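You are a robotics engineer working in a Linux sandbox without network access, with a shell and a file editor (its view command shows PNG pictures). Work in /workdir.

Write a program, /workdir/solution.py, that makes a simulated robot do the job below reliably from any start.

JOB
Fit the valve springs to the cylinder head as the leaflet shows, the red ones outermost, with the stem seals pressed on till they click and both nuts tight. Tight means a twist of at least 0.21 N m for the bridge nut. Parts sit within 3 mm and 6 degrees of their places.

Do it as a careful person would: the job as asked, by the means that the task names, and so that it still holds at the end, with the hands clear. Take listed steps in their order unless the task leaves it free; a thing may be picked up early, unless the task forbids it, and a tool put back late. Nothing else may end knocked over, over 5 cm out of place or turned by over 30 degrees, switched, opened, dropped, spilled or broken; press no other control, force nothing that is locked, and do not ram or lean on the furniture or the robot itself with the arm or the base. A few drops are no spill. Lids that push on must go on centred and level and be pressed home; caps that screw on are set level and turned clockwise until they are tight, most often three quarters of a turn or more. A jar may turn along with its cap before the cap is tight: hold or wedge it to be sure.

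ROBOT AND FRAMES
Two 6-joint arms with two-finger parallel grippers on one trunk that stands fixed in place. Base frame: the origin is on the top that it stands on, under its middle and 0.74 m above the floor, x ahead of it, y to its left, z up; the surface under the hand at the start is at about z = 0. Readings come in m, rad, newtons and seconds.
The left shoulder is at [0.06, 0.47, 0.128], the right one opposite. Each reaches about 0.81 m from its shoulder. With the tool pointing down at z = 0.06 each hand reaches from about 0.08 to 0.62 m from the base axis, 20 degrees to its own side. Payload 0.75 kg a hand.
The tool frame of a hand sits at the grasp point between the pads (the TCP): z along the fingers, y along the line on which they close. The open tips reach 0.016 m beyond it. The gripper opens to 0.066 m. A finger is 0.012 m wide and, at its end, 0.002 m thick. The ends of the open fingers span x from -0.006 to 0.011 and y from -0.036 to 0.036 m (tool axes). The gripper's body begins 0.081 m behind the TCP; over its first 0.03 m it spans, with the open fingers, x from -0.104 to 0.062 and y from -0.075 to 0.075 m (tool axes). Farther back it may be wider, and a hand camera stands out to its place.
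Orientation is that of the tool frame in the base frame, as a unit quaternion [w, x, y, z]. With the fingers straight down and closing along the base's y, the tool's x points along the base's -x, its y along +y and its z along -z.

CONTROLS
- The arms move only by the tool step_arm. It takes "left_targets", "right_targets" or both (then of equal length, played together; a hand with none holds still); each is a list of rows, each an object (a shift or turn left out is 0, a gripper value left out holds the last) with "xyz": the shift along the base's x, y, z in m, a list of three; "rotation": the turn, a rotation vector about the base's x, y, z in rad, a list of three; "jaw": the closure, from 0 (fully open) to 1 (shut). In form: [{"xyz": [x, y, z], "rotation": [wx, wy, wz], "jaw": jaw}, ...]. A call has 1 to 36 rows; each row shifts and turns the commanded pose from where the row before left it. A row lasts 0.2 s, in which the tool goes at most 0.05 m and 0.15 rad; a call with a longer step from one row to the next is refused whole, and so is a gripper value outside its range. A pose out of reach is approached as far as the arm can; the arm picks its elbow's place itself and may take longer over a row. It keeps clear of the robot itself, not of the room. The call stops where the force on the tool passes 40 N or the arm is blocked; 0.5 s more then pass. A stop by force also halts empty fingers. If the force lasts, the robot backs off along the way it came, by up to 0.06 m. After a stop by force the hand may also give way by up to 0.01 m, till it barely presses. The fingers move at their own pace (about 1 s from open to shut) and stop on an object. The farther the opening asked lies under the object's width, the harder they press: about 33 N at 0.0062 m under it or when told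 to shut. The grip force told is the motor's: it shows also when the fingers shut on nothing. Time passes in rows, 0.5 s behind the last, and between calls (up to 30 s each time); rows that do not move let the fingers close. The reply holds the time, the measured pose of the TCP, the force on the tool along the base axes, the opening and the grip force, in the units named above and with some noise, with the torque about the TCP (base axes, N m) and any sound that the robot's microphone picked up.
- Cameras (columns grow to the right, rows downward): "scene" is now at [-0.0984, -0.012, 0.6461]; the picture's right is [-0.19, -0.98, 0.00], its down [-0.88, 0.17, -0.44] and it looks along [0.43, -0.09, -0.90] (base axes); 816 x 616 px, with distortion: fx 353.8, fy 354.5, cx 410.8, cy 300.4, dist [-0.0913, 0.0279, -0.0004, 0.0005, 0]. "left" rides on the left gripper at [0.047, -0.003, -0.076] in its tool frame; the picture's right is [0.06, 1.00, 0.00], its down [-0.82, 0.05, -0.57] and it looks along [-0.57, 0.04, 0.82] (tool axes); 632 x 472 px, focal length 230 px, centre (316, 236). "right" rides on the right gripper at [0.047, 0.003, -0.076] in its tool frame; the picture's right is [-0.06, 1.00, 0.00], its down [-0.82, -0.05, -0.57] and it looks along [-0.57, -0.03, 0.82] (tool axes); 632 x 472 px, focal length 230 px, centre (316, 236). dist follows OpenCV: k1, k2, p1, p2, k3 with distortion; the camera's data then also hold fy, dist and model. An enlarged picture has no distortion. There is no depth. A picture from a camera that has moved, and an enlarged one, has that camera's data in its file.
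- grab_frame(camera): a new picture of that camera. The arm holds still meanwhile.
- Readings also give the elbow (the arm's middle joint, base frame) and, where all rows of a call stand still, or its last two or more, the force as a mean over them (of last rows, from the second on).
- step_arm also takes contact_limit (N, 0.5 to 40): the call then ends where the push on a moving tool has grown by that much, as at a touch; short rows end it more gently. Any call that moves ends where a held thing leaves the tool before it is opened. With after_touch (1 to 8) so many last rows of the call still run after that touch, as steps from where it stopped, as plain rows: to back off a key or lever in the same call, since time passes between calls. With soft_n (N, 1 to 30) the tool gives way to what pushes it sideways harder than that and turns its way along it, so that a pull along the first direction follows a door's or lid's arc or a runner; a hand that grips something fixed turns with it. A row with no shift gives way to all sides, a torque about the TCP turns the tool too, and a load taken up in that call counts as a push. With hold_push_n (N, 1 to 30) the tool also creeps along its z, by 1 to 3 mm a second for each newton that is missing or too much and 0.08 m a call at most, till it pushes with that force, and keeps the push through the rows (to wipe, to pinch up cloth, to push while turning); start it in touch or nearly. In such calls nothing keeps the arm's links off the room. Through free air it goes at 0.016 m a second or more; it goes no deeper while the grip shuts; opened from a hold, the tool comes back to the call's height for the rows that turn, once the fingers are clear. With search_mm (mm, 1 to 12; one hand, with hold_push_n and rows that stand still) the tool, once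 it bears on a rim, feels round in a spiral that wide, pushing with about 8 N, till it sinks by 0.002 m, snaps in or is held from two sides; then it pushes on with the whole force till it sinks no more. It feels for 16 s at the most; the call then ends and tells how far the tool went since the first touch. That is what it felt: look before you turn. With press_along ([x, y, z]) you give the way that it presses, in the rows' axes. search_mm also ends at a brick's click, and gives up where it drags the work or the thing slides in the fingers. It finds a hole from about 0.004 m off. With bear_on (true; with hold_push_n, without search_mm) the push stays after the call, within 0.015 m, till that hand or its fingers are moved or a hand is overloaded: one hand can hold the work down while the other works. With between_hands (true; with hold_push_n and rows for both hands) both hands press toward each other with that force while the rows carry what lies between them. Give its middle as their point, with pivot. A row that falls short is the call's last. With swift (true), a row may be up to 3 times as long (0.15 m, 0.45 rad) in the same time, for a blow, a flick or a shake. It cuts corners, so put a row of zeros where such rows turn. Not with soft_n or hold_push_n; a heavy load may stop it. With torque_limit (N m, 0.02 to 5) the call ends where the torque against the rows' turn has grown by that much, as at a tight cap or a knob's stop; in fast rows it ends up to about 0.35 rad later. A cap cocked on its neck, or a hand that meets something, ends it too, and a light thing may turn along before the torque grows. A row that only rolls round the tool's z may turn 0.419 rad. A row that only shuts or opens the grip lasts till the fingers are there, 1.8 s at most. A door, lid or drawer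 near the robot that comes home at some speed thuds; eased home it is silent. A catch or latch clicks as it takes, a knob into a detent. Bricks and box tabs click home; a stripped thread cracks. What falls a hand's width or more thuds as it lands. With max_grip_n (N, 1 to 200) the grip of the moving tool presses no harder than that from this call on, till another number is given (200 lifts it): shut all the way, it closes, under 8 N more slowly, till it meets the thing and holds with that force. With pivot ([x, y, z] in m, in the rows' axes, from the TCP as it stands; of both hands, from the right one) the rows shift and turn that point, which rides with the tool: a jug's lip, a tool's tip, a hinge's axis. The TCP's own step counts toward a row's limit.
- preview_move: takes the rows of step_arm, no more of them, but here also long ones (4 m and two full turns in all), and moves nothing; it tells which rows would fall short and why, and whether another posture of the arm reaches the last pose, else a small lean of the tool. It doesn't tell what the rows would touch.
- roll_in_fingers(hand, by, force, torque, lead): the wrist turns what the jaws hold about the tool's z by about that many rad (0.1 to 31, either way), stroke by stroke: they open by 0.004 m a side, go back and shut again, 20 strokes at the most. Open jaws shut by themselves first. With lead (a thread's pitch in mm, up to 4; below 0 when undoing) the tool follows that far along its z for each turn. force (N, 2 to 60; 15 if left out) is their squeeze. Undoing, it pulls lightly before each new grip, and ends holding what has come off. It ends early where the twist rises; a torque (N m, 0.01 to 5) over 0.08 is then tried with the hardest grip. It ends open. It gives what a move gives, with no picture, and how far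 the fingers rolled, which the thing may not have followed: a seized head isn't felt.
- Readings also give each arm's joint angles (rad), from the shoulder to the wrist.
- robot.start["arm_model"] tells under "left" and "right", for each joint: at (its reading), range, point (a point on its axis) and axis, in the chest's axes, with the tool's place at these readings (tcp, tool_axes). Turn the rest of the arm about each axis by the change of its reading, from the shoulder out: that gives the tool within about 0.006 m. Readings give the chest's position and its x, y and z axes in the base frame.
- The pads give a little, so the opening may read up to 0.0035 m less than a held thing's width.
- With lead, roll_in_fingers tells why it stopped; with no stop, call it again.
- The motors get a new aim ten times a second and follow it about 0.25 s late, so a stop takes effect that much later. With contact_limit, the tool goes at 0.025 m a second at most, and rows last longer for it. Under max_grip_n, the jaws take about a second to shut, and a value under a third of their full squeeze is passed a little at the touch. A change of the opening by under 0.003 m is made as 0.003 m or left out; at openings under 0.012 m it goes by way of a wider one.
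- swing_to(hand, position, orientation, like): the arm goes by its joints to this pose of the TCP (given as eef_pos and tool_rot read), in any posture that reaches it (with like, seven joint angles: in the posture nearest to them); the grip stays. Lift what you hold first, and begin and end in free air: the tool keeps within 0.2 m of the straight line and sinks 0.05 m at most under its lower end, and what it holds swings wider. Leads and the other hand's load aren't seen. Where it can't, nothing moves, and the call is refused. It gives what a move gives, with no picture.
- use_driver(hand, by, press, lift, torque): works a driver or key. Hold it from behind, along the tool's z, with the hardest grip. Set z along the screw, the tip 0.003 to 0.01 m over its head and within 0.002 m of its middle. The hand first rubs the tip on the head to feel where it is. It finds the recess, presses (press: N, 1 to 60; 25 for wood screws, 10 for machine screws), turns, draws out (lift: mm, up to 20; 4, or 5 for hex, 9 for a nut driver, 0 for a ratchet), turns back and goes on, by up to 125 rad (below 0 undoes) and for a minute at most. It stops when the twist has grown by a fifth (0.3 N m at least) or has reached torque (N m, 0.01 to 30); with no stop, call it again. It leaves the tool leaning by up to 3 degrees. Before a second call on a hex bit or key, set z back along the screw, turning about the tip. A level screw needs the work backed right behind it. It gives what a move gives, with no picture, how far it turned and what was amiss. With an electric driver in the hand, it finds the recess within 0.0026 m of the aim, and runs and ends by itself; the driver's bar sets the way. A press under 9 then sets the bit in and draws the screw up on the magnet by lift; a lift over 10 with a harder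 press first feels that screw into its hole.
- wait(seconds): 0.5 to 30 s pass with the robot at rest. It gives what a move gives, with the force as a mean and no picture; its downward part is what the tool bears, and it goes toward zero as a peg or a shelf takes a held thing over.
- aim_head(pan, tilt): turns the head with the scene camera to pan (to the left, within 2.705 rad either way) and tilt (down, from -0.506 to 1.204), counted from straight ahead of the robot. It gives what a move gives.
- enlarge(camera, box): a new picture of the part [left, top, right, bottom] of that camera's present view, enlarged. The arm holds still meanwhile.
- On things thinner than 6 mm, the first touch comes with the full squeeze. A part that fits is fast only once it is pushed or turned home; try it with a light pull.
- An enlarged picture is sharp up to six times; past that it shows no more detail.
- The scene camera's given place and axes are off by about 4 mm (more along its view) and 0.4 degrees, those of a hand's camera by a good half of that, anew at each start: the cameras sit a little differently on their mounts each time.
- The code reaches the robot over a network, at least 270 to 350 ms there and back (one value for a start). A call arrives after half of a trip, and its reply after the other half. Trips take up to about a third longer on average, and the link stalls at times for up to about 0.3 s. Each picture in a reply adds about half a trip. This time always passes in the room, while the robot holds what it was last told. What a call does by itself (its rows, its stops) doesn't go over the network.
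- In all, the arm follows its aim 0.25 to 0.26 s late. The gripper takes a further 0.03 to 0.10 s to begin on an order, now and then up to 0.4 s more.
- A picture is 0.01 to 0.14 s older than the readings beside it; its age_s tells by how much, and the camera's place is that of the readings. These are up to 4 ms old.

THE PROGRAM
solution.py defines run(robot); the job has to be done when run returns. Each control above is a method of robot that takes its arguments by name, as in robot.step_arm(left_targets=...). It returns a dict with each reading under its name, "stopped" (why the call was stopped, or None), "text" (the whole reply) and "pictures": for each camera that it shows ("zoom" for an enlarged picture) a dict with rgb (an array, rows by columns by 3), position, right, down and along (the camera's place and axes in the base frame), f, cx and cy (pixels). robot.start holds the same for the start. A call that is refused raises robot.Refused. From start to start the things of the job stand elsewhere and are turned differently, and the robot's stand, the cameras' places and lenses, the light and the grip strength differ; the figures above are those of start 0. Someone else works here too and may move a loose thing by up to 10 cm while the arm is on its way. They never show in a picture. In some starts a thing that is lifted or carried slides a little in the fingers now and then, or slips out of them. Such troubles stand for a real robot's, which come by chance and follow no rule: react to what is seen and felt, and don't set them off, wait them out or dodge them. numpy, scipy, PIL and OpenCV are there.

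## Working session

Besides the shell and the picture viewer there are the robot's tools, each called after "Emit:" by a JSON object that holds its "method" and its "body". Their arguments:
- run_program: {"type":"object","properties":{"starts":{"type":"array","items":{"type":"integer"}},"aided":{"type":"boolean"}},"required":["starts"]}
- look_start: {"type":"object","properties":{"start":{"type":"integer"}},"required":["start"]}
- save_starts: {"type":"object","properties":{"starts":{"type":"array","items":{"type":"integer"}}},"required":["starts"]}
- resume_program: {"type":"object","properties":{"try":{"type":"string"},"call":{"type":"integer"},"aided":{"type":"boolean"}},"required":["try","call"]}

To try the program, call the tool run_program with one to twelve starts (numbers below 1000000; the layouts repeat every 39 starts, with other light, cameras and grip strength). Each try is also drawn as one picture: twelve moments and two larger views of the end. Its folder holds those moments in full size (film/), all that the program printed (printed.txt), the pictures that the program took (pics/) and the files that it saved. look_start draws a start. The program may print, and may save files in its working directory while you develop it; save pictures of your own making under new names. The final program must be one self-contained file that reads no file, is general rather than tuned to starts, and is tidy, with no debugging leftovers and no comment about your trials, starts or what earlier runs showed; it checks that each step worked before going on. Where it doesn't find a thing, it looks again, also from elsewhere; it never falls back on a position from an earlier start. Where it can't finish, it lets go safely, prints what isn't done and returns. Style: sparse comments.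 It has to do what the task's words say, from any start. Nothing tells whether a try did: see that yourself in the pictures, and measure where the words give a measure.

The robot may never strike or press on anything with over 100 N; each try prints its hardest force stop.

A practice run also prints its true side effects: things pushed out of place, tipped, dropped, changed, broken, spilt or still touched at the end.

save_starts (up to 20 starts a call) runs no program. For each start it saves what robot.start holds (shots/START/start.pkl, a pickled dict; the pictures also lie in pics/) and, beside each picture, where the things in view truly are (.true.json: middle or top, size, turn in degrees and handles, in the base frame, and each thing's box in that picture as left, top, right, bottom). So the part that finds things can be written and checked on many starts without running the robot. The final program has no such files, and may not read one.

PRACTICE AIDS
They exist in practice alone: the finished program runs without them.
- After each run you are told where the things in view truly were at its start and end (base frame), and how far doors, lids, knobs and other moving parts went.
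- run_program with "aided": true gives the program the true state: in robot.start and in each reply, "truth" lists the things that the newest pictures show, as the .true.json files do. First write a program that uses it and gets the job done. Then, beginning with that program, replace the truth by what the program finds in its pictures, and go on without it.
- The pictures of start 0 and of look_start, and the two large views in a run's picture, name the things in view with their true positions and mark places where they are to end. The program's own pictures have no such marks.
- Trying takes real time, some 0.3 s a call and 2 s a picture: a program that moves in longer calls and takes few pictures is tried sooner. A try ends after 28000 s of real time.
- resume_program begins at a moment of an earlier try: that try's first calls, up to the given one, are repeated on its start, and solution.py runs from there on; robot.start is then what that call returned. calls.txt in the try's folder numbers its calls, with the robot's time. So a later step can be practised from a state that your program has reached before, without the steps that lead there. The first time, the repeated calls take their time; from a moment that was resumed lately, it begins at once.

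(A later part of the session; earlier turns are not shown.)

```bash
cd /workdir && cat src/e_arm.py src/c_things.py
```

```text
# ---------------------------------------------------------------- the arms

class Trouble(Exception):
    """A step that did not work and may be tried again."""


class Stuck(Exception):
    """A step that is given up."""


OPEN, TIP = 66 * MM, 15.8 * MM
LOWEST = np.array([-2.6, -1.5, 0.5, -2.4, 0.3, -2.85])
HIGHEST = np.array([2.6, 1.15, 2.8, 2.4, 2.1, 2.85])


def finger(back, across, out, half_width):
    """A point of the finger on the +y side: back from its tip, across and out from 0 to 1; in mm."""
    near, far = -1.5 - 0.36 * back, 8.5 + 0.19 * back + 0.9 * min(max(back - 44, 0), 11)
    inner, outer = 0.1 * back, min(1.6 + 0.467 * back, 27)
    return near + across * (far - near), half_width + inner + out * (outer - inner), TIP / MM - back


def fingers(width, backs=(0, 3, 7, 12, 18, 25, 34, 44, 56, 70, 85)):
    one = [finger(back, across, out, width / 2 / MM) for back in backs
           for across, out in ((0, 0), (1, 0), (0, 1), (0.5, 1), (1, 1), (0, 0.5), (1, 0.5))]
    return np.r_[one, np.multiply(one, (1, -1, 1))] * MM


def finger_edges(width):
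    ends = [((0, 0, 0), (0, 1, 0)), ((1, 0, 0), (38, 0, 0)), ((1, 1, 1), (28, 1, 1)), ((1, 1, 0), (28, 1, 0))]
    lines = np.array([[finger(*end, width / 2 / MM) for end in pair] for pair in ends])
    return Wire(np.r_[lines, lines * (1, -1, 1)], 1.5 * MM)


BODY = np.array([(x, y, -78) for x in (-30, 0, 32, 65) for y in (-78, -52, -26, 0, 26, 52, 78)]
                + [(x, y, -125) for x in (-30, 18, 65) for y in (-78, -26, 26, 78)]
                + [(x, y, z) for x in (-65, -107) for y in (-30, 0, 30) for z in (-102, -130, -160)]
                + [(x, y, z) for x, y in ((-45, 0), (45, 0), (0, -45), (0, 45)) for z in (-170, -220)]) * MM


def clearance(solids, poses, points):
    """For each pose, how near these points of the tool come to the solids or the table (up to 3 cm)."""
    cloud = carry(poses, points).astype(np.float32)
    gaps = np.minimum(cloud[..., 2] + MM, 0.03)
    for solid in solids:
        corners = solid.corners
        low, high = corners.min(0) - 0.03, corners.max(0) + 0.03
        near = (cloud[..., 2] < high[2]) & (cloud[..., 1] > low[1]) & (cloud[..., 1] < high[1]) \
            & (cloud[..., 0] > low[0]) & (cloud[..., 0] < high[0])
        gaps[near] = np.minimum(gaps[near], solid.gap(cloud[near]) + solid.loose * MM)
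    return gaps.min(1)


def eased(count):
    return (1 - np.cos(np.arange(1, count + 1) * np.pi / count)) / 2


class Arm:
    """Poses given to an arm and read from it are the tool's true ones, as far as the chart knows."""

    def __init__(self, robot, side, chart):
        self.robot, self.side, self.chart = robot, side, chart
        self.read(robot.start)
        self.lens = Shot.of(robot.start["pictures"][side])
        self.mount = self.told_mount = inv(forward(side, self.joints)) @ self.lens.pose
        self.aim = self.joints + self.lag(self.joints, 0)
        self.held, self.shunned, self.calibrated = None, [], False

    def read(self, reply):
        w, x, y, z = reply[self.side + "_tool_rot"]
        self.joints = backward(self.side, frame(Rotation.from_quat((x, y, z, w)).as_matrix(), reply[self.side + "_eef_pos"]))
        self.width, self.force = reply[self.side + "_grip_width"], np.array(reply[self.side + "_wrist_force"])
        return reply

    @property
    def pose(self):
        return forward(self.side, self.joints + self.chart[self.side])

    @property
    def load(self):
        return Part(self.held.kind, self.pose @ self.held.pose)

    def lag(self, joints, sides):
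        """How far the joints stay behind their aims: by their weight, and by friction on the side they came from."""
        out = UPPER_ARM * np.sin(joints[..., 1:2] + UPPER_BEND) * np.eye(6)[1]
        return sides * (np.array([4.2, 6.5, 7.5, 2.3, 2, 3.8]) * 1e-3 + 0.026 * out) - 0.06 * out - (0, 0.008, 0.003, 0, 0, 0)

    def strain(self, poses):
        """0 for an easy posture, more near the arm's limits, infinite beyond them."""
        q = backward(self.side, poses) - self.chart[self.side]
        room = np.minimum(q - LOWEST, HIGHEST - q).min(-1)
        room = np.minimum(room, np.maximum(1.9 - abs(q[..., 5]), 1.45 - q[..., 4]))
        return np.where(room < 0, np.inf, (1 - room / 0.3).clip(0) ** 2)

    def rows(self, path):
        targets = np.r_[[self.joints] * 4, path - self.chart[self.side]]
        sides = ((targets[4:] - targets[:-4]) / 0.0015).clip(-1, 1)
        aims = targets[4:] + self.lag(targets[4:], sides)
        poses, rows = forward(self.side, np.r_[[self.aim], aims]), []
        for step in map(twist, poses[1:], poses):
            count = int(max(norm(step[:3]) / 0.048, norm(step[3:]) / 0.145)) + 1
            rows += [{"xyz": (step[:3] / count).tolist(), "rotation": (step[3:] / count).tolist()}] * count
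        return rows, aims[-1], sides[-1]

    def step(self, rows, **options):
        reply = self.read(self.robot.step_arm(**{self.side + "_targets": rows}, **options))
        if reply["stopped"]:
            self.aim = self.joints + self.lag(self.joints, 0)
        if self.held and (self.width < 7 * MM or "left the tool" in (reply["stopped"] or "")):
            name, self.held = self.held.kind.name, None
            raise Trouble(f"a {name} slipped out of the {self.side} hand")
        return reply

    def play(self, path, trust=1.0, **options):
        """Runs through the joint angles, a row each, then mends the idea of where the aim is; gives why it stopped."""
        rows, aim, sides = self.rows(path)
        for first in range(0, len(rows), 36):
            stopped = self.step(rows[first:first + 36], **options)["stopped"]
            if stopped:
                return stopped
        least, most = (self.joints + self.lag(self.joints, np.where(abs(sides) < 1, end, sides)) for end in (-1, 1))
        self.aim = aim + trust * (aim.clip(least, most) - aim)

    def timed(self, path, pace):
        """The joint path, as rows that start and end gently and go at most about pace a row."""
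        poses = forward(self.side, path)
        steps = np.array(list(map(twist, poses[1:], poses)))
        way = np.r_[0, np.cumsum(np.maximum(norm(steps[:, :3]) / pace, norm(steps[:, 3:]) / 0.14) + 1e-6)]
        ticks = eased(int(1.5 * way[-1]) + 2) * way[-1]
        return np.transpose([np.interp(ticks, way, column) for column in path.T])

    def line(self, goal, pace=0.012):
        start = self.pose
        poses = np.array([twisted(start, twist(goal, start) * k / 8) for k in range(9)])
        return self.timed(backward(self.side, poses), pace)

    def go(self, path, trust=1.0, **options):
        stopped = self.play(path, trust, **options)
        if stopped:
            raise Trouble(f"the {self.side} arm was stopped: {stopped}")

    def slide(self, goal, pace=0.012, **options):
        self.go(self.line(self.drawn_in(goal), pace), **options)

    def drawn_in(self, poses):
        """The poses, moved level toward the shoulder as far as it takes to reach them."""
        wrist = poses[..., :3, 3] - poses[..., :3, 2] * HAND - SHOULDER[self.side]
        over = norm(wrist[..., :2]) - np.sqrt((0.599 ** 2 - wrist[..., 2] ** 2).clip(0.01))
        return shifted(poses, -unit(wrist * (1, 1, 0)) * over.clip(0)[..., None])

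    def outline(self, width=None):
        points = [fingers(self.width if width is None else width), BODY]
        return np.vstack(points + ([self.held.hull] if self.held else []))

    def travel(self, goal, solids):
        """To the goal by way of the joints, and just high enough to clear the solids."""
        ends = self.joints + self.chart[self.side], backward(self.side, goal)
        poses = forward(self.side, np.linspace(*ends, 41))
        lift, points = np.zeros(len(poses)), self.outline()
        solids = [solid for solid in solids if solid.corners[:, 2].max() < 0.35]
        for _ in range(30):
            short = (0.018 - clearance(solids, self.drawn_in(shifted(poses, lift[:, None] * UP)), points)).clip(0, 0.03)
            if short.max() < 2 * MM:
                break
            lift += short * 1.2
        lift = np.maximum(lift, ndimage.gaussian_filter1d(ndimage.maximum_filter1d(lift, 7), 1.5, mode="nearest"))
        legs = [shifted(poses[0], np.linspace(0, lift[0], 6)[:, None] * UP), shifted(poses, lift[:, None] * UP),
                shifted(poses[-1], np.linspace(lift[-1], 0, 6)[:, None] * UP)]
        self.go(np.vstack([self.timed(backward(self.side, self.drawn_in(leg)), pace)
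                           for leg, pace, rise in zip(legs, (0.025, 0.042, 0.02), (lift[0], 1, lift[-1])) if rise > MM]))

    def settle(self, goal, points, within, height, tries, **options):
        """Corrects until these points of the tool are that near to where the goal has them, sideways and in height."""
        stops = 0
        for attempt in range(tries):
            miss = (carry(goal, points) - carry(self.pose, points)) / (1 + 0.15 * attempt)
            if norm(miss[..., :2]).max() < within and abs(miss[..., 2]).max() < height:
                return
            stopped = self.play(self.line(goal), 0.6, **options)
            stops += bool(stopped)
            if stopped and (stops > 1 or not options):
                raise Trouble(f"the {self.side} arm was stopped: {stopped}")

    def jaws(self, width, **options):
        self.step([{"jaw": float(np.clip(1 - width / OPEN, 0, 1))}], **options)

    def push(self, force, seconds, **options):
        """Presses straight down; gives what was heard."""
        rows = [{}] * min(round(seconds * 5), 36)
        reply = self.step(rows, hold_push_n=float(force), press_along=[0, 0, -1], **options)
        if not reply["stopped"]:
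            self.aim = self.joints + self.lag(self.joints, self.sides(-UP))
        return reply.get("heard") or ""

    def upright(self, point, roll):
        """The tool's pose straight down at a point, with the wrist at this angle."""
        return forward(self.side, np.r_[backward(self.side, frame(DOWN, point))[:5], roll])

    def roll(self, to, sink, pace, **options):
        """Turns the wrist to an angle while the tool sinks; gives why it stopped."""
        start, end = self.joints + self.chart[self.side], backward(self.side, shifted(self.pose, -UP * sink))
        return self.play(np.linspace(start, np.r_[end[:5], to], int(abs(to - start[5]) / pace) + 2)[1:], **options)

    def sides(self, way):
        """The way each joint turns when the tool goes this way."""
        return ((backward(self.side, shifted(self.pose, way * 0.005)) - backward(self.side, self.pose)) / 0.0015).clip(-1, 1)

    def rise(self, height, pace=0.012):
        goal = self.drawn_in(shifted(self.pose, UP * height))
        self.slide(goal, pace)
        if goal[2, 3] - self.pose[2, 3] > height / 3:
            self.slide(goal, pace)

    def look(self, points=None):
        """A picture from the hand, enlarged to these points if any are given."""
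        if points is None:
            picture = self.robot.grab_frame(camera=self.side)["pictures"][self.side]
        else:
            self.lens.pose = self.pose @ self.mount
            box = self.lens.box(points)
            picture = self.robot.enlarge(camera=self.side, box=box)["pictures"]["zoom"]
        shot = Shot.of(picture)
        self.joints = backward(self.side, shot.pose @ inv(self.told_mount))
        shot.pose = self.pose @ self.mount
        return shot

    def past_fingers(self, shot):
        """A copy of the picture in which the fingers are left out."""
        shot = shot.copy()
        for backs in ((0, 44), (44, 56, 80)):
            for points in np.split(carry(self.pose, fingers(self.width, backs)), 2):
                shot.hide(points, shot.f * 0.01)
        return shot

    def find_fingers(self):
        """Sets the camera's mount by where it shows the fingers."""
        self.jaws(0.036)
        shape = finger_edges(self.width)
        shot = self.look(carry(self.pose, shape.points * 1.2))
        ray = unit(self.pose[:3, 3] - shot.eye)
        view = shot.facing(self.pose[:3, 3], 0.35 * MM, 0.055)
        pose = sweep(view, shape, [shifted(self.pose, ray * d * MM) for d in range(-6, 7, 2)], 20)[0][1]
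        pose, _ = fit(shot, shape, frame(self.pose[:3, :3], pose[:3, 3]), (5, 3, 2, 2), spread(2 * MM, 0.003))
        note("fingers", self.side, agreement(shot, shape, pose), twist(pose, self.pose) * 1000)  #dev
        if agreement(shot, shape, pose) < 0.4:
            return False
        self.mount = inv(pose) @ shot.pose
        return True


# ---------------------------------------------------------------- the things of the job

class Solid:
    """A box (three half sizes in mm) or a drum (radius and half height), for keeping clear of."""

    def __init__(self, half, pose, loose=False):
        self.half, self.pose, self.loose = np.array(half) * MM, pose, loose

    def at(self, pose):
        return Solid(self.half / MM, pose @ self.pose, self.loose)

    def gap(self, points):
        local = carry(inv(self.pose), points)
        if len(self.half) == 2:
            local = np.stack([norm(local[..., :2]), local[..., 2]], -1)
        beyond = abs(local) - self.half
        return norm(beyond.clip(0)) + beyond.max(-1).clip(None, 0)

    def may_hide(self, part, eye):
        """Whether it lies on the eye's side of a plane that parts it from the part."""
        gap = self.gap(part.middle)
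        away = unit(self.gap(part.middle + np.eye(3) * MM) - self.gap(part.middle - np.eye(3) * MM))
        return ((part.middle - part.hull) @ away).max() - 2 * MM < gap < min(0.1, away @ (part.middle - eye))

    @property
    def corners(self):
        if len(self.half) == 2:
            return carry(self.pose, np.vstack([circle(16) * self.half[0] + UP * z * self.half[1] for z in (-1, 1)]))
        return carry(self.pose, np.array(list(itertools.product((-1, 1), repeat=3))) * self.half)


def standing(half, x=0, y=0, z=0):
    return Solid(half, frame(pos=np.array([x, y, z + half[-1]]) * MM))


def gap_to(solids, points):
    return np.min([points[..., 2]] + [solid.gap(points) for solid in solids], axis=0)


class Fixture:
    """Something that stands level on the table, with its frame at a known height."""

    def __init__(self, name, shape, rough, solids, height=0.0):
        self.name, self.shape, self.rough, self.solids, self.height = name, shape, rough, solids, height


def board(name, half, top, pegs):
    pieces = [(Block(half + (7,)), UP * 7 * MM)]
    pieces += [(Lathe([(0, 14), (r, 14), (r, top), (0, top)], gap=2 * MM), np.array([x, y, 0]) * MM)
               for x, y, r in pegs]
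    return Fixture(name, Group(pieces), Group(pieces),
                   [standing(half + (27,), z=-40)] + [standing((r, top / 2), x, y) for x, y, r in pegs])


def cylinder_head():
    post = Lathe([(0, 0), (9.2, 0), (9.2, 1.5), (5.2, 1.5), (5.2, 13.3), (4.8, 13.7), (2.5, 13.7),
                  (2.5, 41.2), (2, 41.7), (0, 41.7)], gap=2 * MM)
    stud = Lathe([(0, 0), (3.9, 0), (3.9, 67.8), (3, 68.7), (0, 68.7)], gap=2 * MM)
    labels = [[(-36 + 6 * a, y + 9.9 * b, 0.1) for a, b in ((1, 1), (1, -1), (-1, -1), (-1, 1))] for y in STEMS]
    labels = [(corners[k - 1], corners[k]) for corners in labels for k in range(4)]
    deck = [((x, -108, 4), (x, 108, 4)) for x in (-59.7, -53.5, 53.5, 59.7)] \
        + [((-46, y, 0), (46, y, 0)) for y in (-125.1, 125.1)]
    shape = Group([(post, EY * y * MM) for y in STEMS] + [(stud, EY * y * MM) for y in STUDS]
                  + [(Wire(labels, 2 * MM), 0 * EY), (Wire(deck, 4 * MM), 0 * EY)])
    solids = [standing((63, 125, 36), z=-72), standing((75, 140, 27), z=-112)]
    solids += [standing((3.2, 112, 2), x) for x in (-56.6, 56.6)]
    solids += [standing(half, y=y) for y in STEMS for half in ((2.5, 20.85), (5.2, 6.85))]
    solids += [standing((3.9, 34.35), y=y) for y in STUDS]
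    return Fixture("head", shape, Wire(labels + deck, 7 * MM), solids, 72 * MM)


def leaflet():
    lean = turn(EY * 27 * DEG)
    lines = [((0, -205, 3), (0, 205, 3))] + [(lean @ (-1.4, y, 8), lean @ (-1.4, y, 120)) for y in (-210, 210)]
    card = Solid((6, 222, 155), frame(lean, lean @ (0.003, 0, 0.152)))
    return Fixture("leaflet", Wire(lines, 4 * MM), Wire(lines, 7 * MM), [card])


STEMS, STUDS = (75, 25, -25, -75), (113, -113)
HEAD, LEAFLET = cylinder_head(), leaflet()
BOARDS = (board("spring board", (60, 105), 18.5,
                [(x, y, r) for x, r in ((29.6, 8.5), (-33.5, 4.6)) for y in (-78, -26, 26, 78)]),
          board("retainer board", (80, 135), 21.5,
                [(-44.6, y, 3.1) for y in (110, 64, 18, -28)] + [(-51.6, -85, 4), (-1.7, -105, 4)]))
ROOM = [standing((112, 10), 60, y) for y in (-470, 470)] + [standing((75, 90), 60, y) for y in (-470, 470)] \
    + [standing((45, 200), -10), standing((20, 700, 300), 710)]


def directions(count):
    k = np.arange(count) + 0.5
    z = 1 - 2 * k / count
    return np.r_[[UP, -UP], np.c_[np.sqrt(1 - z * z)[:, None] * np.c_[np.cos(2.4 * k), np.sin(2.4 * k)], z]]


class Round:
    """A kind of round part; its z points up when it is fitted.

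    It is held on its band. Its foot meets the stem or stud at entry and is home at seat, in mm over the deck;
    up to slack over that it may be let go.
    rests tells for each tilt at which it may be set down how many grips it then still takes.
    """
    either_way, certain = False, 0.38

    def __init__(self, name, count, outline, tint, band, entry, seat, slack, rests):
        height = max(z for _, z in outline)
        self.entry, self.seat, self.rests = (entry + height / 2) * MM, (seat + height / 2) * MM, rests
        self.name, self.count, self.band = name, count, (np.array(band) - height / 2) * MM
        self.shape = self.detail = Lathe(outline, tint, (0.6 + height / 16) * MM if height < 20 else 1.5 * MM, -height / 2)
        self.radius, self.top, self.size = self.shape.radius, self.shape.top, self.shape.size
        self.pixel, self.span = self.size / 24, 16 * MM
        self.slack, self.ends = slack * MM, np.outer((-1, 1), UP * self.top)
        self.hull, self.solid = self.shape.hull, Solid((self.radius / MM, height / 2), frame(), True)

    def guesses(self, ray):
        return [shortest_turn(UP, axis) for axis in directions(180) if axis @ ray < 0.1 or not self.either_way]

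    def variants(self, view, close, pose):
        pose = sweep(view, self.shape, nearby(view.eye, pose, (-7, 0, 7), (-12, -6, 0, 6, 12)), 3, 0.6, colour=0.3)[0][1]
        poses = nearby(view.eye, pose, (-8, -4, 0, 4, 8), (-6, -3, 0, 3, 6))
        return [sweep(close, self.shape, poses, 9, colour=0)[0][1]]

    def alike(self, a, b):
        return angle(a[:3, 2], b[:3, 2]) < 20 * DEG


class Spring(Round):
    either_way, certain = True, 0.26

    def __init__(self, tint):
        tube = [(10.5, 0), (12.3, 0), (13, 0.7), (13, 39.3), (12.3, 40), (10.5, 40), (9.8, 39.3), (9.8, 0.7)]
        super().__init__(tint + " spring", 2, tube, tint, (0, 40), 41.7, 0, 2.4, {0: 1, 90: 1.4})
        self.detail = Coil(tint)

    def variants(self, view, close, pose):
        view, tint = close.facing(pose[:3, 3], 0.5 * MM, 1.5 * self.size), self.shape.tint
        whole, wire = Patch(view, view.blot(tint, 17, True)), Patch(view, view.tint(tint, True) > 0.5)
        ray, axis = unit(pose[:3, 3] - view.eye), pose[:3, 2]
        mirrored = axis_frame(axis - 2 * (axis @ ray) * ray, pose[:3, 3])
        poses = [whole.fit_outline(self.shape, start) for start in (pose, mirrored)]
        for scales in ((4, 3, 2, 2, 1.5), (2, 1.5, 1.5, 1, 1)):
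            poses = np.concatenate([pose @ frame(about(UP, np.arange(4) * np.pi / 2)) for pose in poses])
            found = sorted((wire.fit_wire(self.detail, pose, scales) for pose in poses), key=lambda item: -item[0])
            poses = [found[0][1]]
        return poses + [sweep(close, self.detail, poses[0] @ SPINS, 2, colour=0)[0][1]]


class Bar:
    """The bridge; its y runs along it."""
    name, count, either_way, certain = "bridge", 1, True, 0.38
    shape = detail = Block((17, 128, 5), [(y, 7.5) for y in STEMS] + [(y, 4.8) for y in STUDS], "orange")
    radius, top, size, pixel, span = 17 * MM, 5 * MM, shape.size, 1.8 * MM, 0.13
    hull = np.array(list(itertools.product((-17, 0, 17), range(-128, 129, 8), (-5, 5)))) * MM
    solid = Solid((17, 128, 5), frame(), True)
    entry, seat, slack, rests = 73.7 * MM, 50 * MM, 2.8 * MM, {0: 1}
    ends = np.outer(STUDS, EY * MM)

    def guesses(self, ray):
        return about(UP, np.arange(0, 180, 3) * DEG)

    def variants(self, view, close, pose):
        turns = itertools.product((-5, 0, 5), range(-90, 90, 12), (-1.5, 0, 1.5))
        poses = [pose @ frame(about(UP, c * DEG) @ about(EX, a * DEG) @ about(EY, b * DEG)) for a, b, c in turns]
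        return [p for _, p in sweep(view, self.shape, poses, 10, 0.6)[:3]]

    def alike(self, a, b):
        return abs(a[:3, 1] @ b[:3, 1]) > np.cos(4 * DEG)


SEAL = Round("seal", 4, [(6.28, 0), (7.6, 0), (7.6, 8), (6.2, 8), (7.2, 9), (7.2, 9.8), (7.6, 10.4), (7.2, 11), (7.2, 12),
                         (6.2, 13), (4.1, 13), (3.15, 12.05), (3.15, 8.95), (4.1, 8), (5.7, 8), (5.7, 0.57)],
             "green", (0, 12), 41.7, 6, 12, {0: 1, 90: 1.4, 180: 2.6})
RETAINER = Round("retainer", 4, [(4.9, 0), (8, 0), (9, 1), (9, 5), (12.86, 5), (13.4, 5.54), (13.4, 9.46), (12.86, 10),
                                 (5.43, 10), (3.9, 8.6), (3.9, 1)],
                 None, (5, 10), 41.7, 35, 2.6, {0: 1, 40: 1.3, 78: 1.8, 90: 2.4, 180: 3})
NUT = Round("nut", 2, [(4.95, 0), (8.45, 0), (9, 0.55), (9, 5), (14.45, 5), (15, 5.55), (15, 14.45), (14.45, 15),
                       (4.95, 15), (4.35, 14.25), (4.35, 0.75)], "brass", (5, 15), 68.7, 55, 10.5, {0: 1, 90: 2.2, 180: 3.4})
RED, BLUE, BRIDGE = Spring("red"), Spring("blue"), Bar()


class Part:
    def __init__(self, kind, pose, merit=0.0):
        self.kind, self.pose, self.merit = kind, pose, merit

    @property
    def middle(self):
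        return self.pose[:3, 3]

    @property
    def solid(self):
        return self.kind.solid.at(self.pose)

    @property
    def hull(self):
        return carry(self.pose, self.kind.hull)
```

```bash
cd /workdir && cat src/f_plan.py src/g_bench.py
```

```text
# ---------------------------------------------------------------- choosing grips and places

REGRASP = 3.0
SPINS = frame(about(UP, np.arange(0, 360, 15) * DEG))
OVER = frame(about(EX, np.pi))


def held_at(rot, point, across, back):
    """The pose in the tool of a part turned so, whose given point lies that far back from the tips (mm)."""
    return frame(rot, np.array([across * MM, 0, TIP - back * MM]) - rot @ point)


def centred(kind, held):
    """The pose in the tool that the closing jaws give a part."""
    axis = held[:3, 0 if kind is BRIDGE else 2]
    square = axis * (EY if abs(axis[1]) > 0.7 else 1 - EY)
    return frame(shortest_turn(axis, square) @ held[:3, :3], held[:3, 3] * (1 - EY))


def padded(points):
    """The share of these points of the tool that lie well on the pads."""
    x, back = points[:, 0] / MM, (TIP - points[:, 2]) / MM
    inside = np.min([back, 22 - back, x + 1.5 + 0.36 * back, 8.5 + 0.19 * back - x], axis=0)
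    return (inside / 1.5).clip(0, 1).mean()


@cache
def grips(kind):
    """Ways to hold a part: its poses in the tool, the jaws' widths and what speaks against each."""
    found = []
    if kind is BRIDGE:
        for lean, along, back in itertools.product(range(-30, 31, 10), (-20, -10, 0, 10, 20), (0, 1.5, 3)):
            rot = DOWN @ about(EY, lean * DEG) @ about(UP, np.pi / 2)
            found.append((held_at(rot, EY * along * MM, 3.5, back), 34 * MM, abs(along) / 40 + (3 - back) / 4))
    else:
        low, high = kind.band
        line = np.linspace(low, high, 40)[:, None] * UP
        middles = [(low + high) / 2] + [end for end in (low + 7 * MM, high - 7 * MM) if kind.either_way]
        for lean, z, across, back in itertools.product(np.arange(-180, 180, 7.5), middles, (1, 3.5, 6), (1, 2.5, 4, 6, 8.5)):
            pose = held_at(DOWN @ about(EY, lean * DEG), UP * z, across, back)
            touch = padded(carry(pose, line)) * (high - low)
            if touch > 1.4 * MM:
                flaw = 1.5 * (1 - min(touch / min(high - low, 9 * MM), 1)) ** 2 + 0.1 / back
                found.append((pose, 2 * kind.radius, flaw + abs(across - 3.5) / 15))
        for side, across, back in itertools.product((-1, 1), (1, 3.5, 6), (-3, 0, 3)):
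            found.append((held_at(about(EX, side * np.pi / 2), 0 * UP, across, back), 2 * kind.top, 1 - back / 10 + abs(across - 3.5) / 15))
    return tuple(np.array(column) for column in zip(*found))


def likenesses(kind):
    """The turns that leave a part looking the same."""
    spins = SPINS[::12] if kind is BRIDGE else SPINS
    return np.r_[spins, spins @ OVER] if kind.either_way else spins


def trouble(arm, tools, width, solids, rise=0.015):
    """What speaks against each of these poses of the tool: lean, posture, past failures, too little room."""
    lean = np.arccos((-tools[:, 2, 2]).clip(-1, 1))
    cost = np.where(lean < 57 * DEG, (lean / (60 * DEG)) ** 2, np.inf)
    ok = np.isfinite(cost)
    if arm and ok.any():
        cost[ok] += np.maximum(arm.strain(tools[ok]), arm.strain(shifted(tools[ok], UP * rise)))
        for failed in arm.shunned:
            alike = abs(tools[:, :3, 1] @ failed[:3, 1]) * (tools[:, :3, 2] @ failed[:3, 2])
            cost += (6 * alike - 4.8).clip(0) * (norm(tools[:, :3, 3] - failed[:3, 3]) < 0.03)
    for points, obstacles, wanted in ((fingers(width, (0,)), [], 2 * MM), (fingers(width), solids, 3.5 * MM), (BODY, solids, 10 * MM)):
        ok = np.isfinite(cost)
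        if ok.any():
            short = (1 - clearance(obstacles, tools[ok], points) / wanted).clip(0)
            cost[ok] += np.where(short < 1.4, 2 * short ** 2, np.inf)
    return cost


def best_turns(arm, parts, held, widths, solids, rise=0.015):
    """For each way of holding, the least trouble over these poses of the part, and that pose of the tool."""
    tools = parts[None] @ inv(held)[:, None]
    costs = np.zeros(tools.shape[:2])
    for width in set(widths):
        rows = widths == width
        costs[rows] = trouble(arm, tools[rows].reshape(-1, 4, 4), width + 5 * MM, solids, rise).reshape(-1, len(parts))
    if arm:
        ok = np.isfinite(costs)
        costs[ok] += 0.08 * abs(backward(arm.side, tools[ok])[:, 5]) ** 2
    return costs.min(1), tools[np.arange(len(tools)), costs.argmin(1)]


def fitting(arm, kind, held, widths, seat, solids):
    """The trouble of fitting a part so held straight into its seat, and the tool's pose there."""
    return best_turns(arm, seat @ likenesses(kind), held, widths, solids, kind.entry - kind.seat + 8 * MM)


def resting(kind, tilt, yaws, spot):
    """Poses of a part that rests on the table with its axis at this angle from upright."""
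    rot = about(EY, tilt * DEG)
    spins = SPINS if 0 < tilt < 180 else SPINS[:1]
    poses = frame(about(UP, yaws), np.r_[spot, -(kind.hull @ rot[2]).min()])[:, None] @ frame(rot) @ spins
    return poses.reshape(-1, 4, 4)


def squared(part):
    """The part's pose with its y level, so that some of its turns hold the jaws level."""
    if part.kind is BRIDGE:
        return part.pose
    axis = part.pose[:3, 2]
    tilt = angle(axis, UP)
    nearest = round(tilt / (np.pi / 2)) * np.pi / 2
    tilt = nearest if abs(tilt - nearest) < 6 * DEG else tilt
    return frame(about(UP, np.arctan2(axis[1], axis[0]) * (np.sin(tilt) > 0.01)) @ about(EY, tilt), part.middle)


def choose_grip(arm, part, seat, solids, reluctance):
    """The trouble, the tool's pose and the jaws' width of the grip that gets the part furthest."""
    kind = part.kind
    held, widths, flaws = grips(kind)
    costs, tools = best_turns(arm, squared(part) @ likenesses(kind), held, widths, solids)
    costs += flaws
    leans = np.round(held[:, [0, 2], 2] @ (1, 1j) + held[:, 1, 2] * 3, 2)
    few = np.concatenate([rows[costs[rows].argsort()[:4]] for rows in (np.flatnonzero(leans == lean) for lean in set(leans))])
    few = few[np.isfinite(costs[few])]
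    if not len(few):
        return np.inf, None, None
    onward = [fitting(arm, kind, held[few], widths[few], seat, solids)[0]]
    for tilt, regrasps in kind.rests.items():
        rests = resting(kind, tilt, np.zeros(1), (0, 0))
        rests = np.r_[rests, rests @ OVER] if kind.either_way else rests
        onward.append(best_turns(None, rests, held[few], widths[few], [])[0] + REGRASP * regrasps + reluctance)
    total = costs[few] + np.min(onward, axis=0)
    best = few[total.argmin()]
    note("  grip", kind.name, "tilt %.0f" % (angle(part.pose[:3, 2], UP) / DEG), "lean %.0f" % (angle(tools[best, :3, 2], -UP) / DEG), held[best, :3, 3] * 1000, "cost %.1f" % costs[best], np.array(onward)[:, total.argmin()].round(1))  #dev
    return total.min(), tools[best], widths[best]


def choose_rest(arm, heir, solids):
    """Where to set the held part down, so that the heir can then get it furthest; gives the tool's pose."""
    held, kind = arm.held, arm.held.kind
    spots = np.array(list(itertools.product(np.arange(0.07, 0.4, 0.02), np.arange(-0.4, 0.41, 0.02), [0.01])))
    room = np.min([solid.gap(spots) for solid in solids], axis=0) - kind.size
    away = np.array([norm((spots - SHOULDER[a.side])[:, :2]) for a in (arm, heir)])
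    spots = spots[(room.clip(None, 0.07) - 0.3 * abs(away - 0.35).max(0)).argsort()[::-1][:24:2]]
    yaws, options = np.arange(0, 360, 30) * DEG, [(np.inf, None)]
    for (tilt, regrasps), spot in itertools.product(kind.rests.items(), spots):
        if min(cost for cost, _ in options) < REGRASP * regrasps:
            break
        poses = resting(kind, tilt, yaws, spot[:2]).reshape(len(yaws), -1, 4, 4)
        leans = [0] if tilt < 90 else [-45, 45] if tilt == 90 else [-135, 135]
        tools = poses[:, ::12, None] @ inv(np.array([held_at(DOWN @ about(EY, lean * DEG), 0 * UP, 3.5, 0) for lean in leans]))
        tools = tools if tilt >= 90 else resting(kind, 0, yaws, spot[:2]) @ frame(DOWN, UP * TIP)
        later = trouble(heir, tools.reshape(-1, 4, 4), 2 * kind.radius + 0.01, solids).reshape(len(yaws), -1).min(1)
        later = later if tilt == 90 or kind is BRIDGE else later.min()
        tools = (np.concatenate([poses, poses @ OVER], 1) if kind.either_way else poses) @ inv(held.pose)
        tools = tools[np.arange(len(yaws)), tools[:, :, 2, 2].argmin(1)]
        costs = trouble(arm, tools, arm.width + 0.01, solids) + later + REGRASP * regrasps
        costs += 0.08 * backward(arm.side, tools)[:, 5] ** 2
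        costs[clearance(solids, shifted(tools @ held.pose, UP * 0.008), kind.hull) < 0.007] = np.inf
        options.append((costs.min(), tools[costs.argmin()]))
    cost, tool = min(options, key=lambda option: option[0])
    note("  rest cost %.1f" % cost, tool is not None and (Part(kind, tool @ held.pose), "lean %.0f" % (angle(tool[:3, 2], -UP) / DEG)))  #dev
    return tool


def viewpoints(arm, part, solids):
    """Poses from which the hand's camera sees the part well, the best first."""
    poses = np.array([frame(rot, part.middle - rot @ (across, 0, back))
                      for back, across in ((0.06, -0.03), (0.085, -0.035), (0.12, -0.03), (0.17, 0))
                      for lean in ((0, 0, 0), (0, 0.4, 0), (0, -0.4, 0))
                      for rot in about(UP, np.arange(0, 360, 20) * DEG) @ turn(lean) @ DOWN])
    cost = arm.strain(poses) + 10 * norm(poses[:, :3, 3] - part.middle) + 4 * (1 + poses[:, 2, 2])
    cost += 0.15 * backward(arm.side, poses)[:, 5] ** 2
    cost[clearance(solids, poses, arm.outline(OPEN)) < 0.012] = np.inf
    poses, cost = poses[np.isfinite(cost)], cost[np.isfinite(cost)]
    cost += 4 * hidden(part, (poses @ arm.mount)[:, :3, 3], solids)
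    return poses[cost.argsort()]


def hidden(part, eyes, solids):
    """For each eye, the share of the part that the solids hide."""
    points = part.middle + 0.7 * (part.hull[::len(part.hull) // 12] - part.middle)
    rays = points[None, :, None] + unit(eyes[:, None] - points)[:, :, None] * np.linspace(0.006, 0.11, 22)[:, None]
    near = [solid for solid in solids if solid.gap(part.middle) < 0.12]
    return (gap_to(near, rays).min(-1) < 0).mean(1)


# ---------------------------------------------------------------- keeping track of the table

def around(point, radius):
    return point + directions(20) * radius


def with_guesses(shot, part):
    return [part.pose] + [frame(rot, part.middle) for rot in part.kind.guesses(unit(part.middle - shot.eye))]


class Bench:
    """What is known of the table, and the ways of looking at it."""

    def __init__(self, robot):
        self.robot, self.chart = robot, Chart()
        self.arms = [Arm(robot, side, self.chart) for side in SHOULDER]
        self.loose, self.fitted = [], []

    def seat(self, kind, y):
        return self.chart.place(HEAD) @ frame(pos=(0, y * MM, kind.seat))

    def parts(self):
        return self.loose + [Part(kind, self.seat(kind, y)) for kind, y in self.fitted]

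    def solids(self, but=None):
        return self.chart.solids() + [part.solid for part in self.parts() if part is not but]

    def nearest_arm(self, point):
        return min(self.arms, key=lambda arm: norm(point - SHOULDER[arm.side]))

    def park(self, arm):
        goal = frame(DOWN, SHOULDER[arm.side] + (0.19, 0, 0.17))
        if norm(twist(goal, arm.pose)[:3]) > 0.05:
            arm.travel(goal, self.solids())

    def travel(self, arm, goal, but=None):
        for other in self.arms:
            if other is not arm:
                self.park(other)
        arm.travel(goal, self.solids(but))
        if norm(twist(arm.drawn_in(goal), arm.pose)[:3]) > 0.03:
            arm.travel(goal, self.solids(but))

    def overlook(self, arm, point, height, aside=0.0):
        """Brings the hand's camera over a point."""
        out = point - SHOULDER[arm.side]
        rot = about(UP, np.arctan2(out[1], out[0]) + aside) @ DOWN
        self.travel(arm, arm.drawn_in(frame(rot, point + rot[:, 0] * 0.3 * height + UP * height)))

    def overview(self, pan=0.0):
        """The table as the head's camera shows it, with the fixtures entered in the chart."""
        for arm in self.arms:
            self.park(arm)
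        self.robot.aim_head(pan=pan, tilt=0.95)
        lens = Shot.of(self.robot.grab_frame(camera="scene")["pictures"]["scene"])
        boxes = [lens.box(carry(lens.pose, [(a - 0.28, b - 0.21, 1), (a + 0.28, b + 0.21, 1)]))
                 for a, b in itertools.product((-0.74, -0.25, 0.25, 0.74), (-0.16, 0.25, 0.66))]
        view = from_above([Shot.of(self.robot.enlarge(camera="scene", box=box)["pictures"]["zoom"]) for box in boxes], 0.5 * MM)
        self.scene = view.pose
        for fixture, middle in ((HEAD, (0.28, 0)), (BOARDS[0], (0.3, 0.29)), (BOARDS[1], (0.3, -0.32)), (LEAFLET, (0.48, 0))):
            view.pose = self.scene_pose()
            merit, pose = locate(view, fixture, middle, 0.16)
            note("overview", fixture.name, "%.2f" % merit, pose[:2, 3], "%.1f" % (heading(pose) / DEG))  #dev
            moved = fixture not in self.chart.known or norm(twist(pose, self.chart.place(fixture))[:3]) > 0.012
            if merit > 0.3 and moved:
                self.chart.enter(fixture, pose)
                if fixture is not LEAFLET:
                    seen = fit(view.scaled(0.7 * MM), fixture.shape, pose, (3, 2, 1.5, 1.5), spread(0.01, 0.008))
                    self.chart.learn(fixture, self.scene_pose, *seen)
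        return view

    def scene_pose(self):
        return twisted(self.scene, self.chart["scene"])

    def search(self, view, kinds, spare=0):
        """Adds to the loose parts those of these kinds that a view from above shows and that are still missing."""
        coarse = view.scaled(1.2 * MM)
        coarse.clear = coarse.covered(standing((420 if spare else 280, 680, 0), 310).corners)
        for solid in ROOM[:-1] + [solid.at(self.chart.place(LEAFLET)) for solid in LEAFLET.solids]:
            coarse.hide(solid.corners)
        for solid in HEAD.solids[2 * (spare > 0):]:
            coarse.hide(solid.at(self.chart.place(HEAD)).corners)
        for part in self.parts():
            coarse.hide(part.hull, 4)
        for kind in kinds:
            if kind is RETAINER:
                for peg in BOARDS[0].solids[1:]:
                    coarse.hide(peg.at(self.chart.place(BOARDS[0])).corners)
            missing = kind.count - sum(part.kind is kind for part in self.parts())
            found = lying_about(view, coarse, kind, self.solids(), max(missing, 0) + spare)
            for part in found: note("  found", part)  #dev
            self.loose = found + self.loose

    def views(self):
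        """Views from above: the head's camera's, then the hands', beginning where the work was going on."""
        near = min(self.arms, key=lambda arm: arm.pose[2, 3]).pose[:3, 3]
        yield self.overview()
        spots = np.array(list(itertools.product((0, 0.14, 0.29, 0.43, 0.56), np.arange(-0.5, 0.51, 1 / 6), [0])))
        for spot in spots[norm(spots - near).argsort()]:
            arm = self.nearest_arm(spot)
            if 0.2 < norm(spot - SHOULDER[arm.side]) < 0.65 and ROOM[-2].gap(spot) > 0.1:
                arm.jaws(OPEN)
                self.overlook(arm, spot, 0.13 + 0.04 * (abs(spot[1]) < 0.2))
                yield from_above([arm.past_fingers(arm.look())], 0.6 * MM)
        yield from map(self.overview, (0.25, -0.25))

    def arm_for(self, part, seat):
        """Of the arms that reach the part, the one nearest to its seat."""
        arm = self.nearest_arm(seat[:3, 3])
        return arm if norm((part.middle - SHOULDER[arm.side])[:2]) < 0.54 else self.nearest_arm(part.middle)

    def find(self, kind, seat):
        """A loose part of this kind that was seen from close by, and the arm to take it with."""
        views = None
        while True:
            for part in [part for part in self.loose if part.kind is kind]:
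                arm = self.arm_for(part, seat)
                if part in self.loose and self.examine(arm, part):
                    return arm, part
                self.forget(part)
                if views is None:
                    break
            views = views or self.views()
            view = next(views, None)
            if view is None:
                raise Stuck(f"no {kind.name} is to be found")
            self.search(view, [kind], spare=1)

    def forget(self, part):
        self.loose = [other for other in self.loose if other is not part]

    def sight(self, arm, shot, fixture=HEAD):
        """Mends the chart, and the picture's place, by what the picture shows of a fixture."""
        view, place = arm.past_fingers(shot), self.chart.place(fixture)
        for part in self.parts() + ([arm.load] if arm.held else []):
            view.hide(part.hull, 2 * MM * shot.f / norm(part.middle - shot.eye))
        if fixture is not HEAD:
            view.hide(HEAD.solids[0].at(self.chart.place(HEAD)).corners)
        coarse, k = view.scaled(MM), shot.f * MM / shot.eye[2]
        ray = unit(place[:3, 3] - shot.eye)
        wide = [twisted(place, np.r_[ray * depth * MM, ray * roll * DEG]) for depth in (-6, 0, 6) for roll in range(-8, 9, 2)]
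        for poses, span in (([place], 7 if fixture is HEAD else 13), (wide, 32)):
            pose = sweep(coarse, fixture.shape, poses, span, 0.8)[0][1]
            pose, _ = fit(coarse, fixture.shape, pose, (4, 3, 3, 2), spread(0.01, 0.04))
            pose, information = fit(view, fixture.shape, pose, (2 * k, 1 + k, 2, 1.5), spread(0.01, 0.04))
            merit = agreement(view, fixture.shape, pose, 1.2 + 0.3 * k)
            trusted = len(poses) == 1 and norm(twist(pose, place)[:3]) < 0.006
            note("  sight", fixture.name, "%.2f" % merit, span, twist(pose, place) * np.repeat((1e3, 1 / DEG), 3))  #dev
            draw("sight", view, fixture.shape, pose)  #dev
            level = not arm.calibrated or angle(pose[:3, 2], UP) < 3 * DEG
            if level and merit > (0.3 if trusted else 0.42):
                self.chart.loosen(arm.side, fixture)
                self.chart.learn(fixture, lambda: arm.pose @ arm.mount, pose, information)
                shot.pose = arm.pose @ arm.mount
                return True
            if fixture is not HEAD:
                break
        return False

    def calibrate(self, arm):
        """Finds the fingers, the cylinder head and the nearer board in the hand's pictures."""
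        found = sighted = 0
        for aside, height in ((0, 0.14), (0.7, 0.11), (-0.7, 0.12), (0.3, 0.18), (-0.3, 0.1)):
            if not found or sighted < 3:
                self.overlook(arm, self.seat(SEAL, 40 * np.sign(SHOULDER[arm.side][1]))[:3, 3], height, aside)
                found = found or arm.find_fingers()
                sighted += self.sight(arm, arm.look())
        if not found or sighted < 3:
            raise Trouble(f"the {arm.side} hand's camera does not show the cylinder head")
        arm.calibrated = True
        for board in BOARDS:
            if board in self.chart.known and self.nearest_arm(self.chart.place(board)[:3, 3]) is arm:
                for aside, height in ((0, 0.15), (0.7, 0.11)):
                    self.overlook(arm, self.chart.place(board)[:3, 3], height, aside)
                    self.sight(arm, arm.look(), board)
        note("  offsets", self.chart[arm.side] / DEG, self.chart[HEAD], self.chart["scene"] * 1e3)  #dev

    def examine(self, arm, part):
        """Looks closely at a loose part and at those beside it, from elsewhere too if in doubt."""
        eyes, seen = [], []
        for _ in range(3):
            goal = next((goal for goal in viewpoints(arm, part, self.solids(part))
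                         if all(norm((goal @ arm.mount)[:3, 3] - eye) > 0.06 for eye in eyes)), None)
            if goal is None:
                break
            arm.jaws(0.05)
            self.travel(arm, goal)
            wide = arm.look()
            for fixture in self.chart.known:
                if fixture is not LEAFLET and norm(self.chart.place(fixture)[:3, 3] - part.middle) < 0.2:
                    self.sight(arm, wide, fixture)
            for other in self.loose:
                if other is not part and norm(other.middle - part.middle) < 0.06 + other.kind.size and not eyes:
                    self.recheck(arm.past_fingers(wide), other, [other.pose], 0.01, SURE)
            shot = arm.past_fingers(arm.look(around(part.middle, part.kind.size + 0.024)))
            eyes.append(shot.eye)
            if not self.recheck(shot, part, with_guesses(shot, part), 0.022, 1.5 * LIKELY):
                if not seen:
                    break
            elif part.merit > SURE or any(part.kind.alike(part.pose, pose) and norm(pose[:3, 3] - part.middle) < 4 * MM for pose in seen):
                self.loose = [other for other in self.loose if other is part or norm(other.middle - part.middle) > 0.006]
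                return True
            else:
                seen.append(part.pose)
        return False

    def recheck(self, shot, part, poses, span, least):
        keep("recheck", shot, part, poses, span, self.solids(part))  #dev
        seen = recognise(shot, part.kind, poses, span, self.solids(part), 8)
        note("  recheck", seen, "moved", (seen.middle - part.middle) * 1e3)  #dev
        draw("part", shot, part.kind.detail, seen.pose, 2)  #dev
        if seen.merit > least:
            part.pose, part.merit = seen.pose, seen.merit
        return seen.merit > least

    def check_load(self, arm):
        """Measures how the part sits in the fingers."""
        load, kind = arm.load, arm.held.kind
        shot = arm.look(around(load.middle, kind.size + 0.008))
        shot = arm.past_fingers(shot) if isinstance(kind, Spring) else shot
        poses = [twisted(load.pose, np.r_[0 * UP, arm.pose[:3, 1] * a * DEG]) for a in sorted(range(-60, 61, 10), key=abs)]
        if self.recheck(shot, load, poses, 0.008, LIKELY) and abs(carry(inv(arm.pose), load.middle)[1]) < 2.5 * MM:
            arm.held = Part(kind, inv(arm.pose) @ load.pose)
        note("  held", arm.held.middle * 1e3, arm.held.pose[:3, 2], "width %.1f" % (arm.width * 1e3))  #dev
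```

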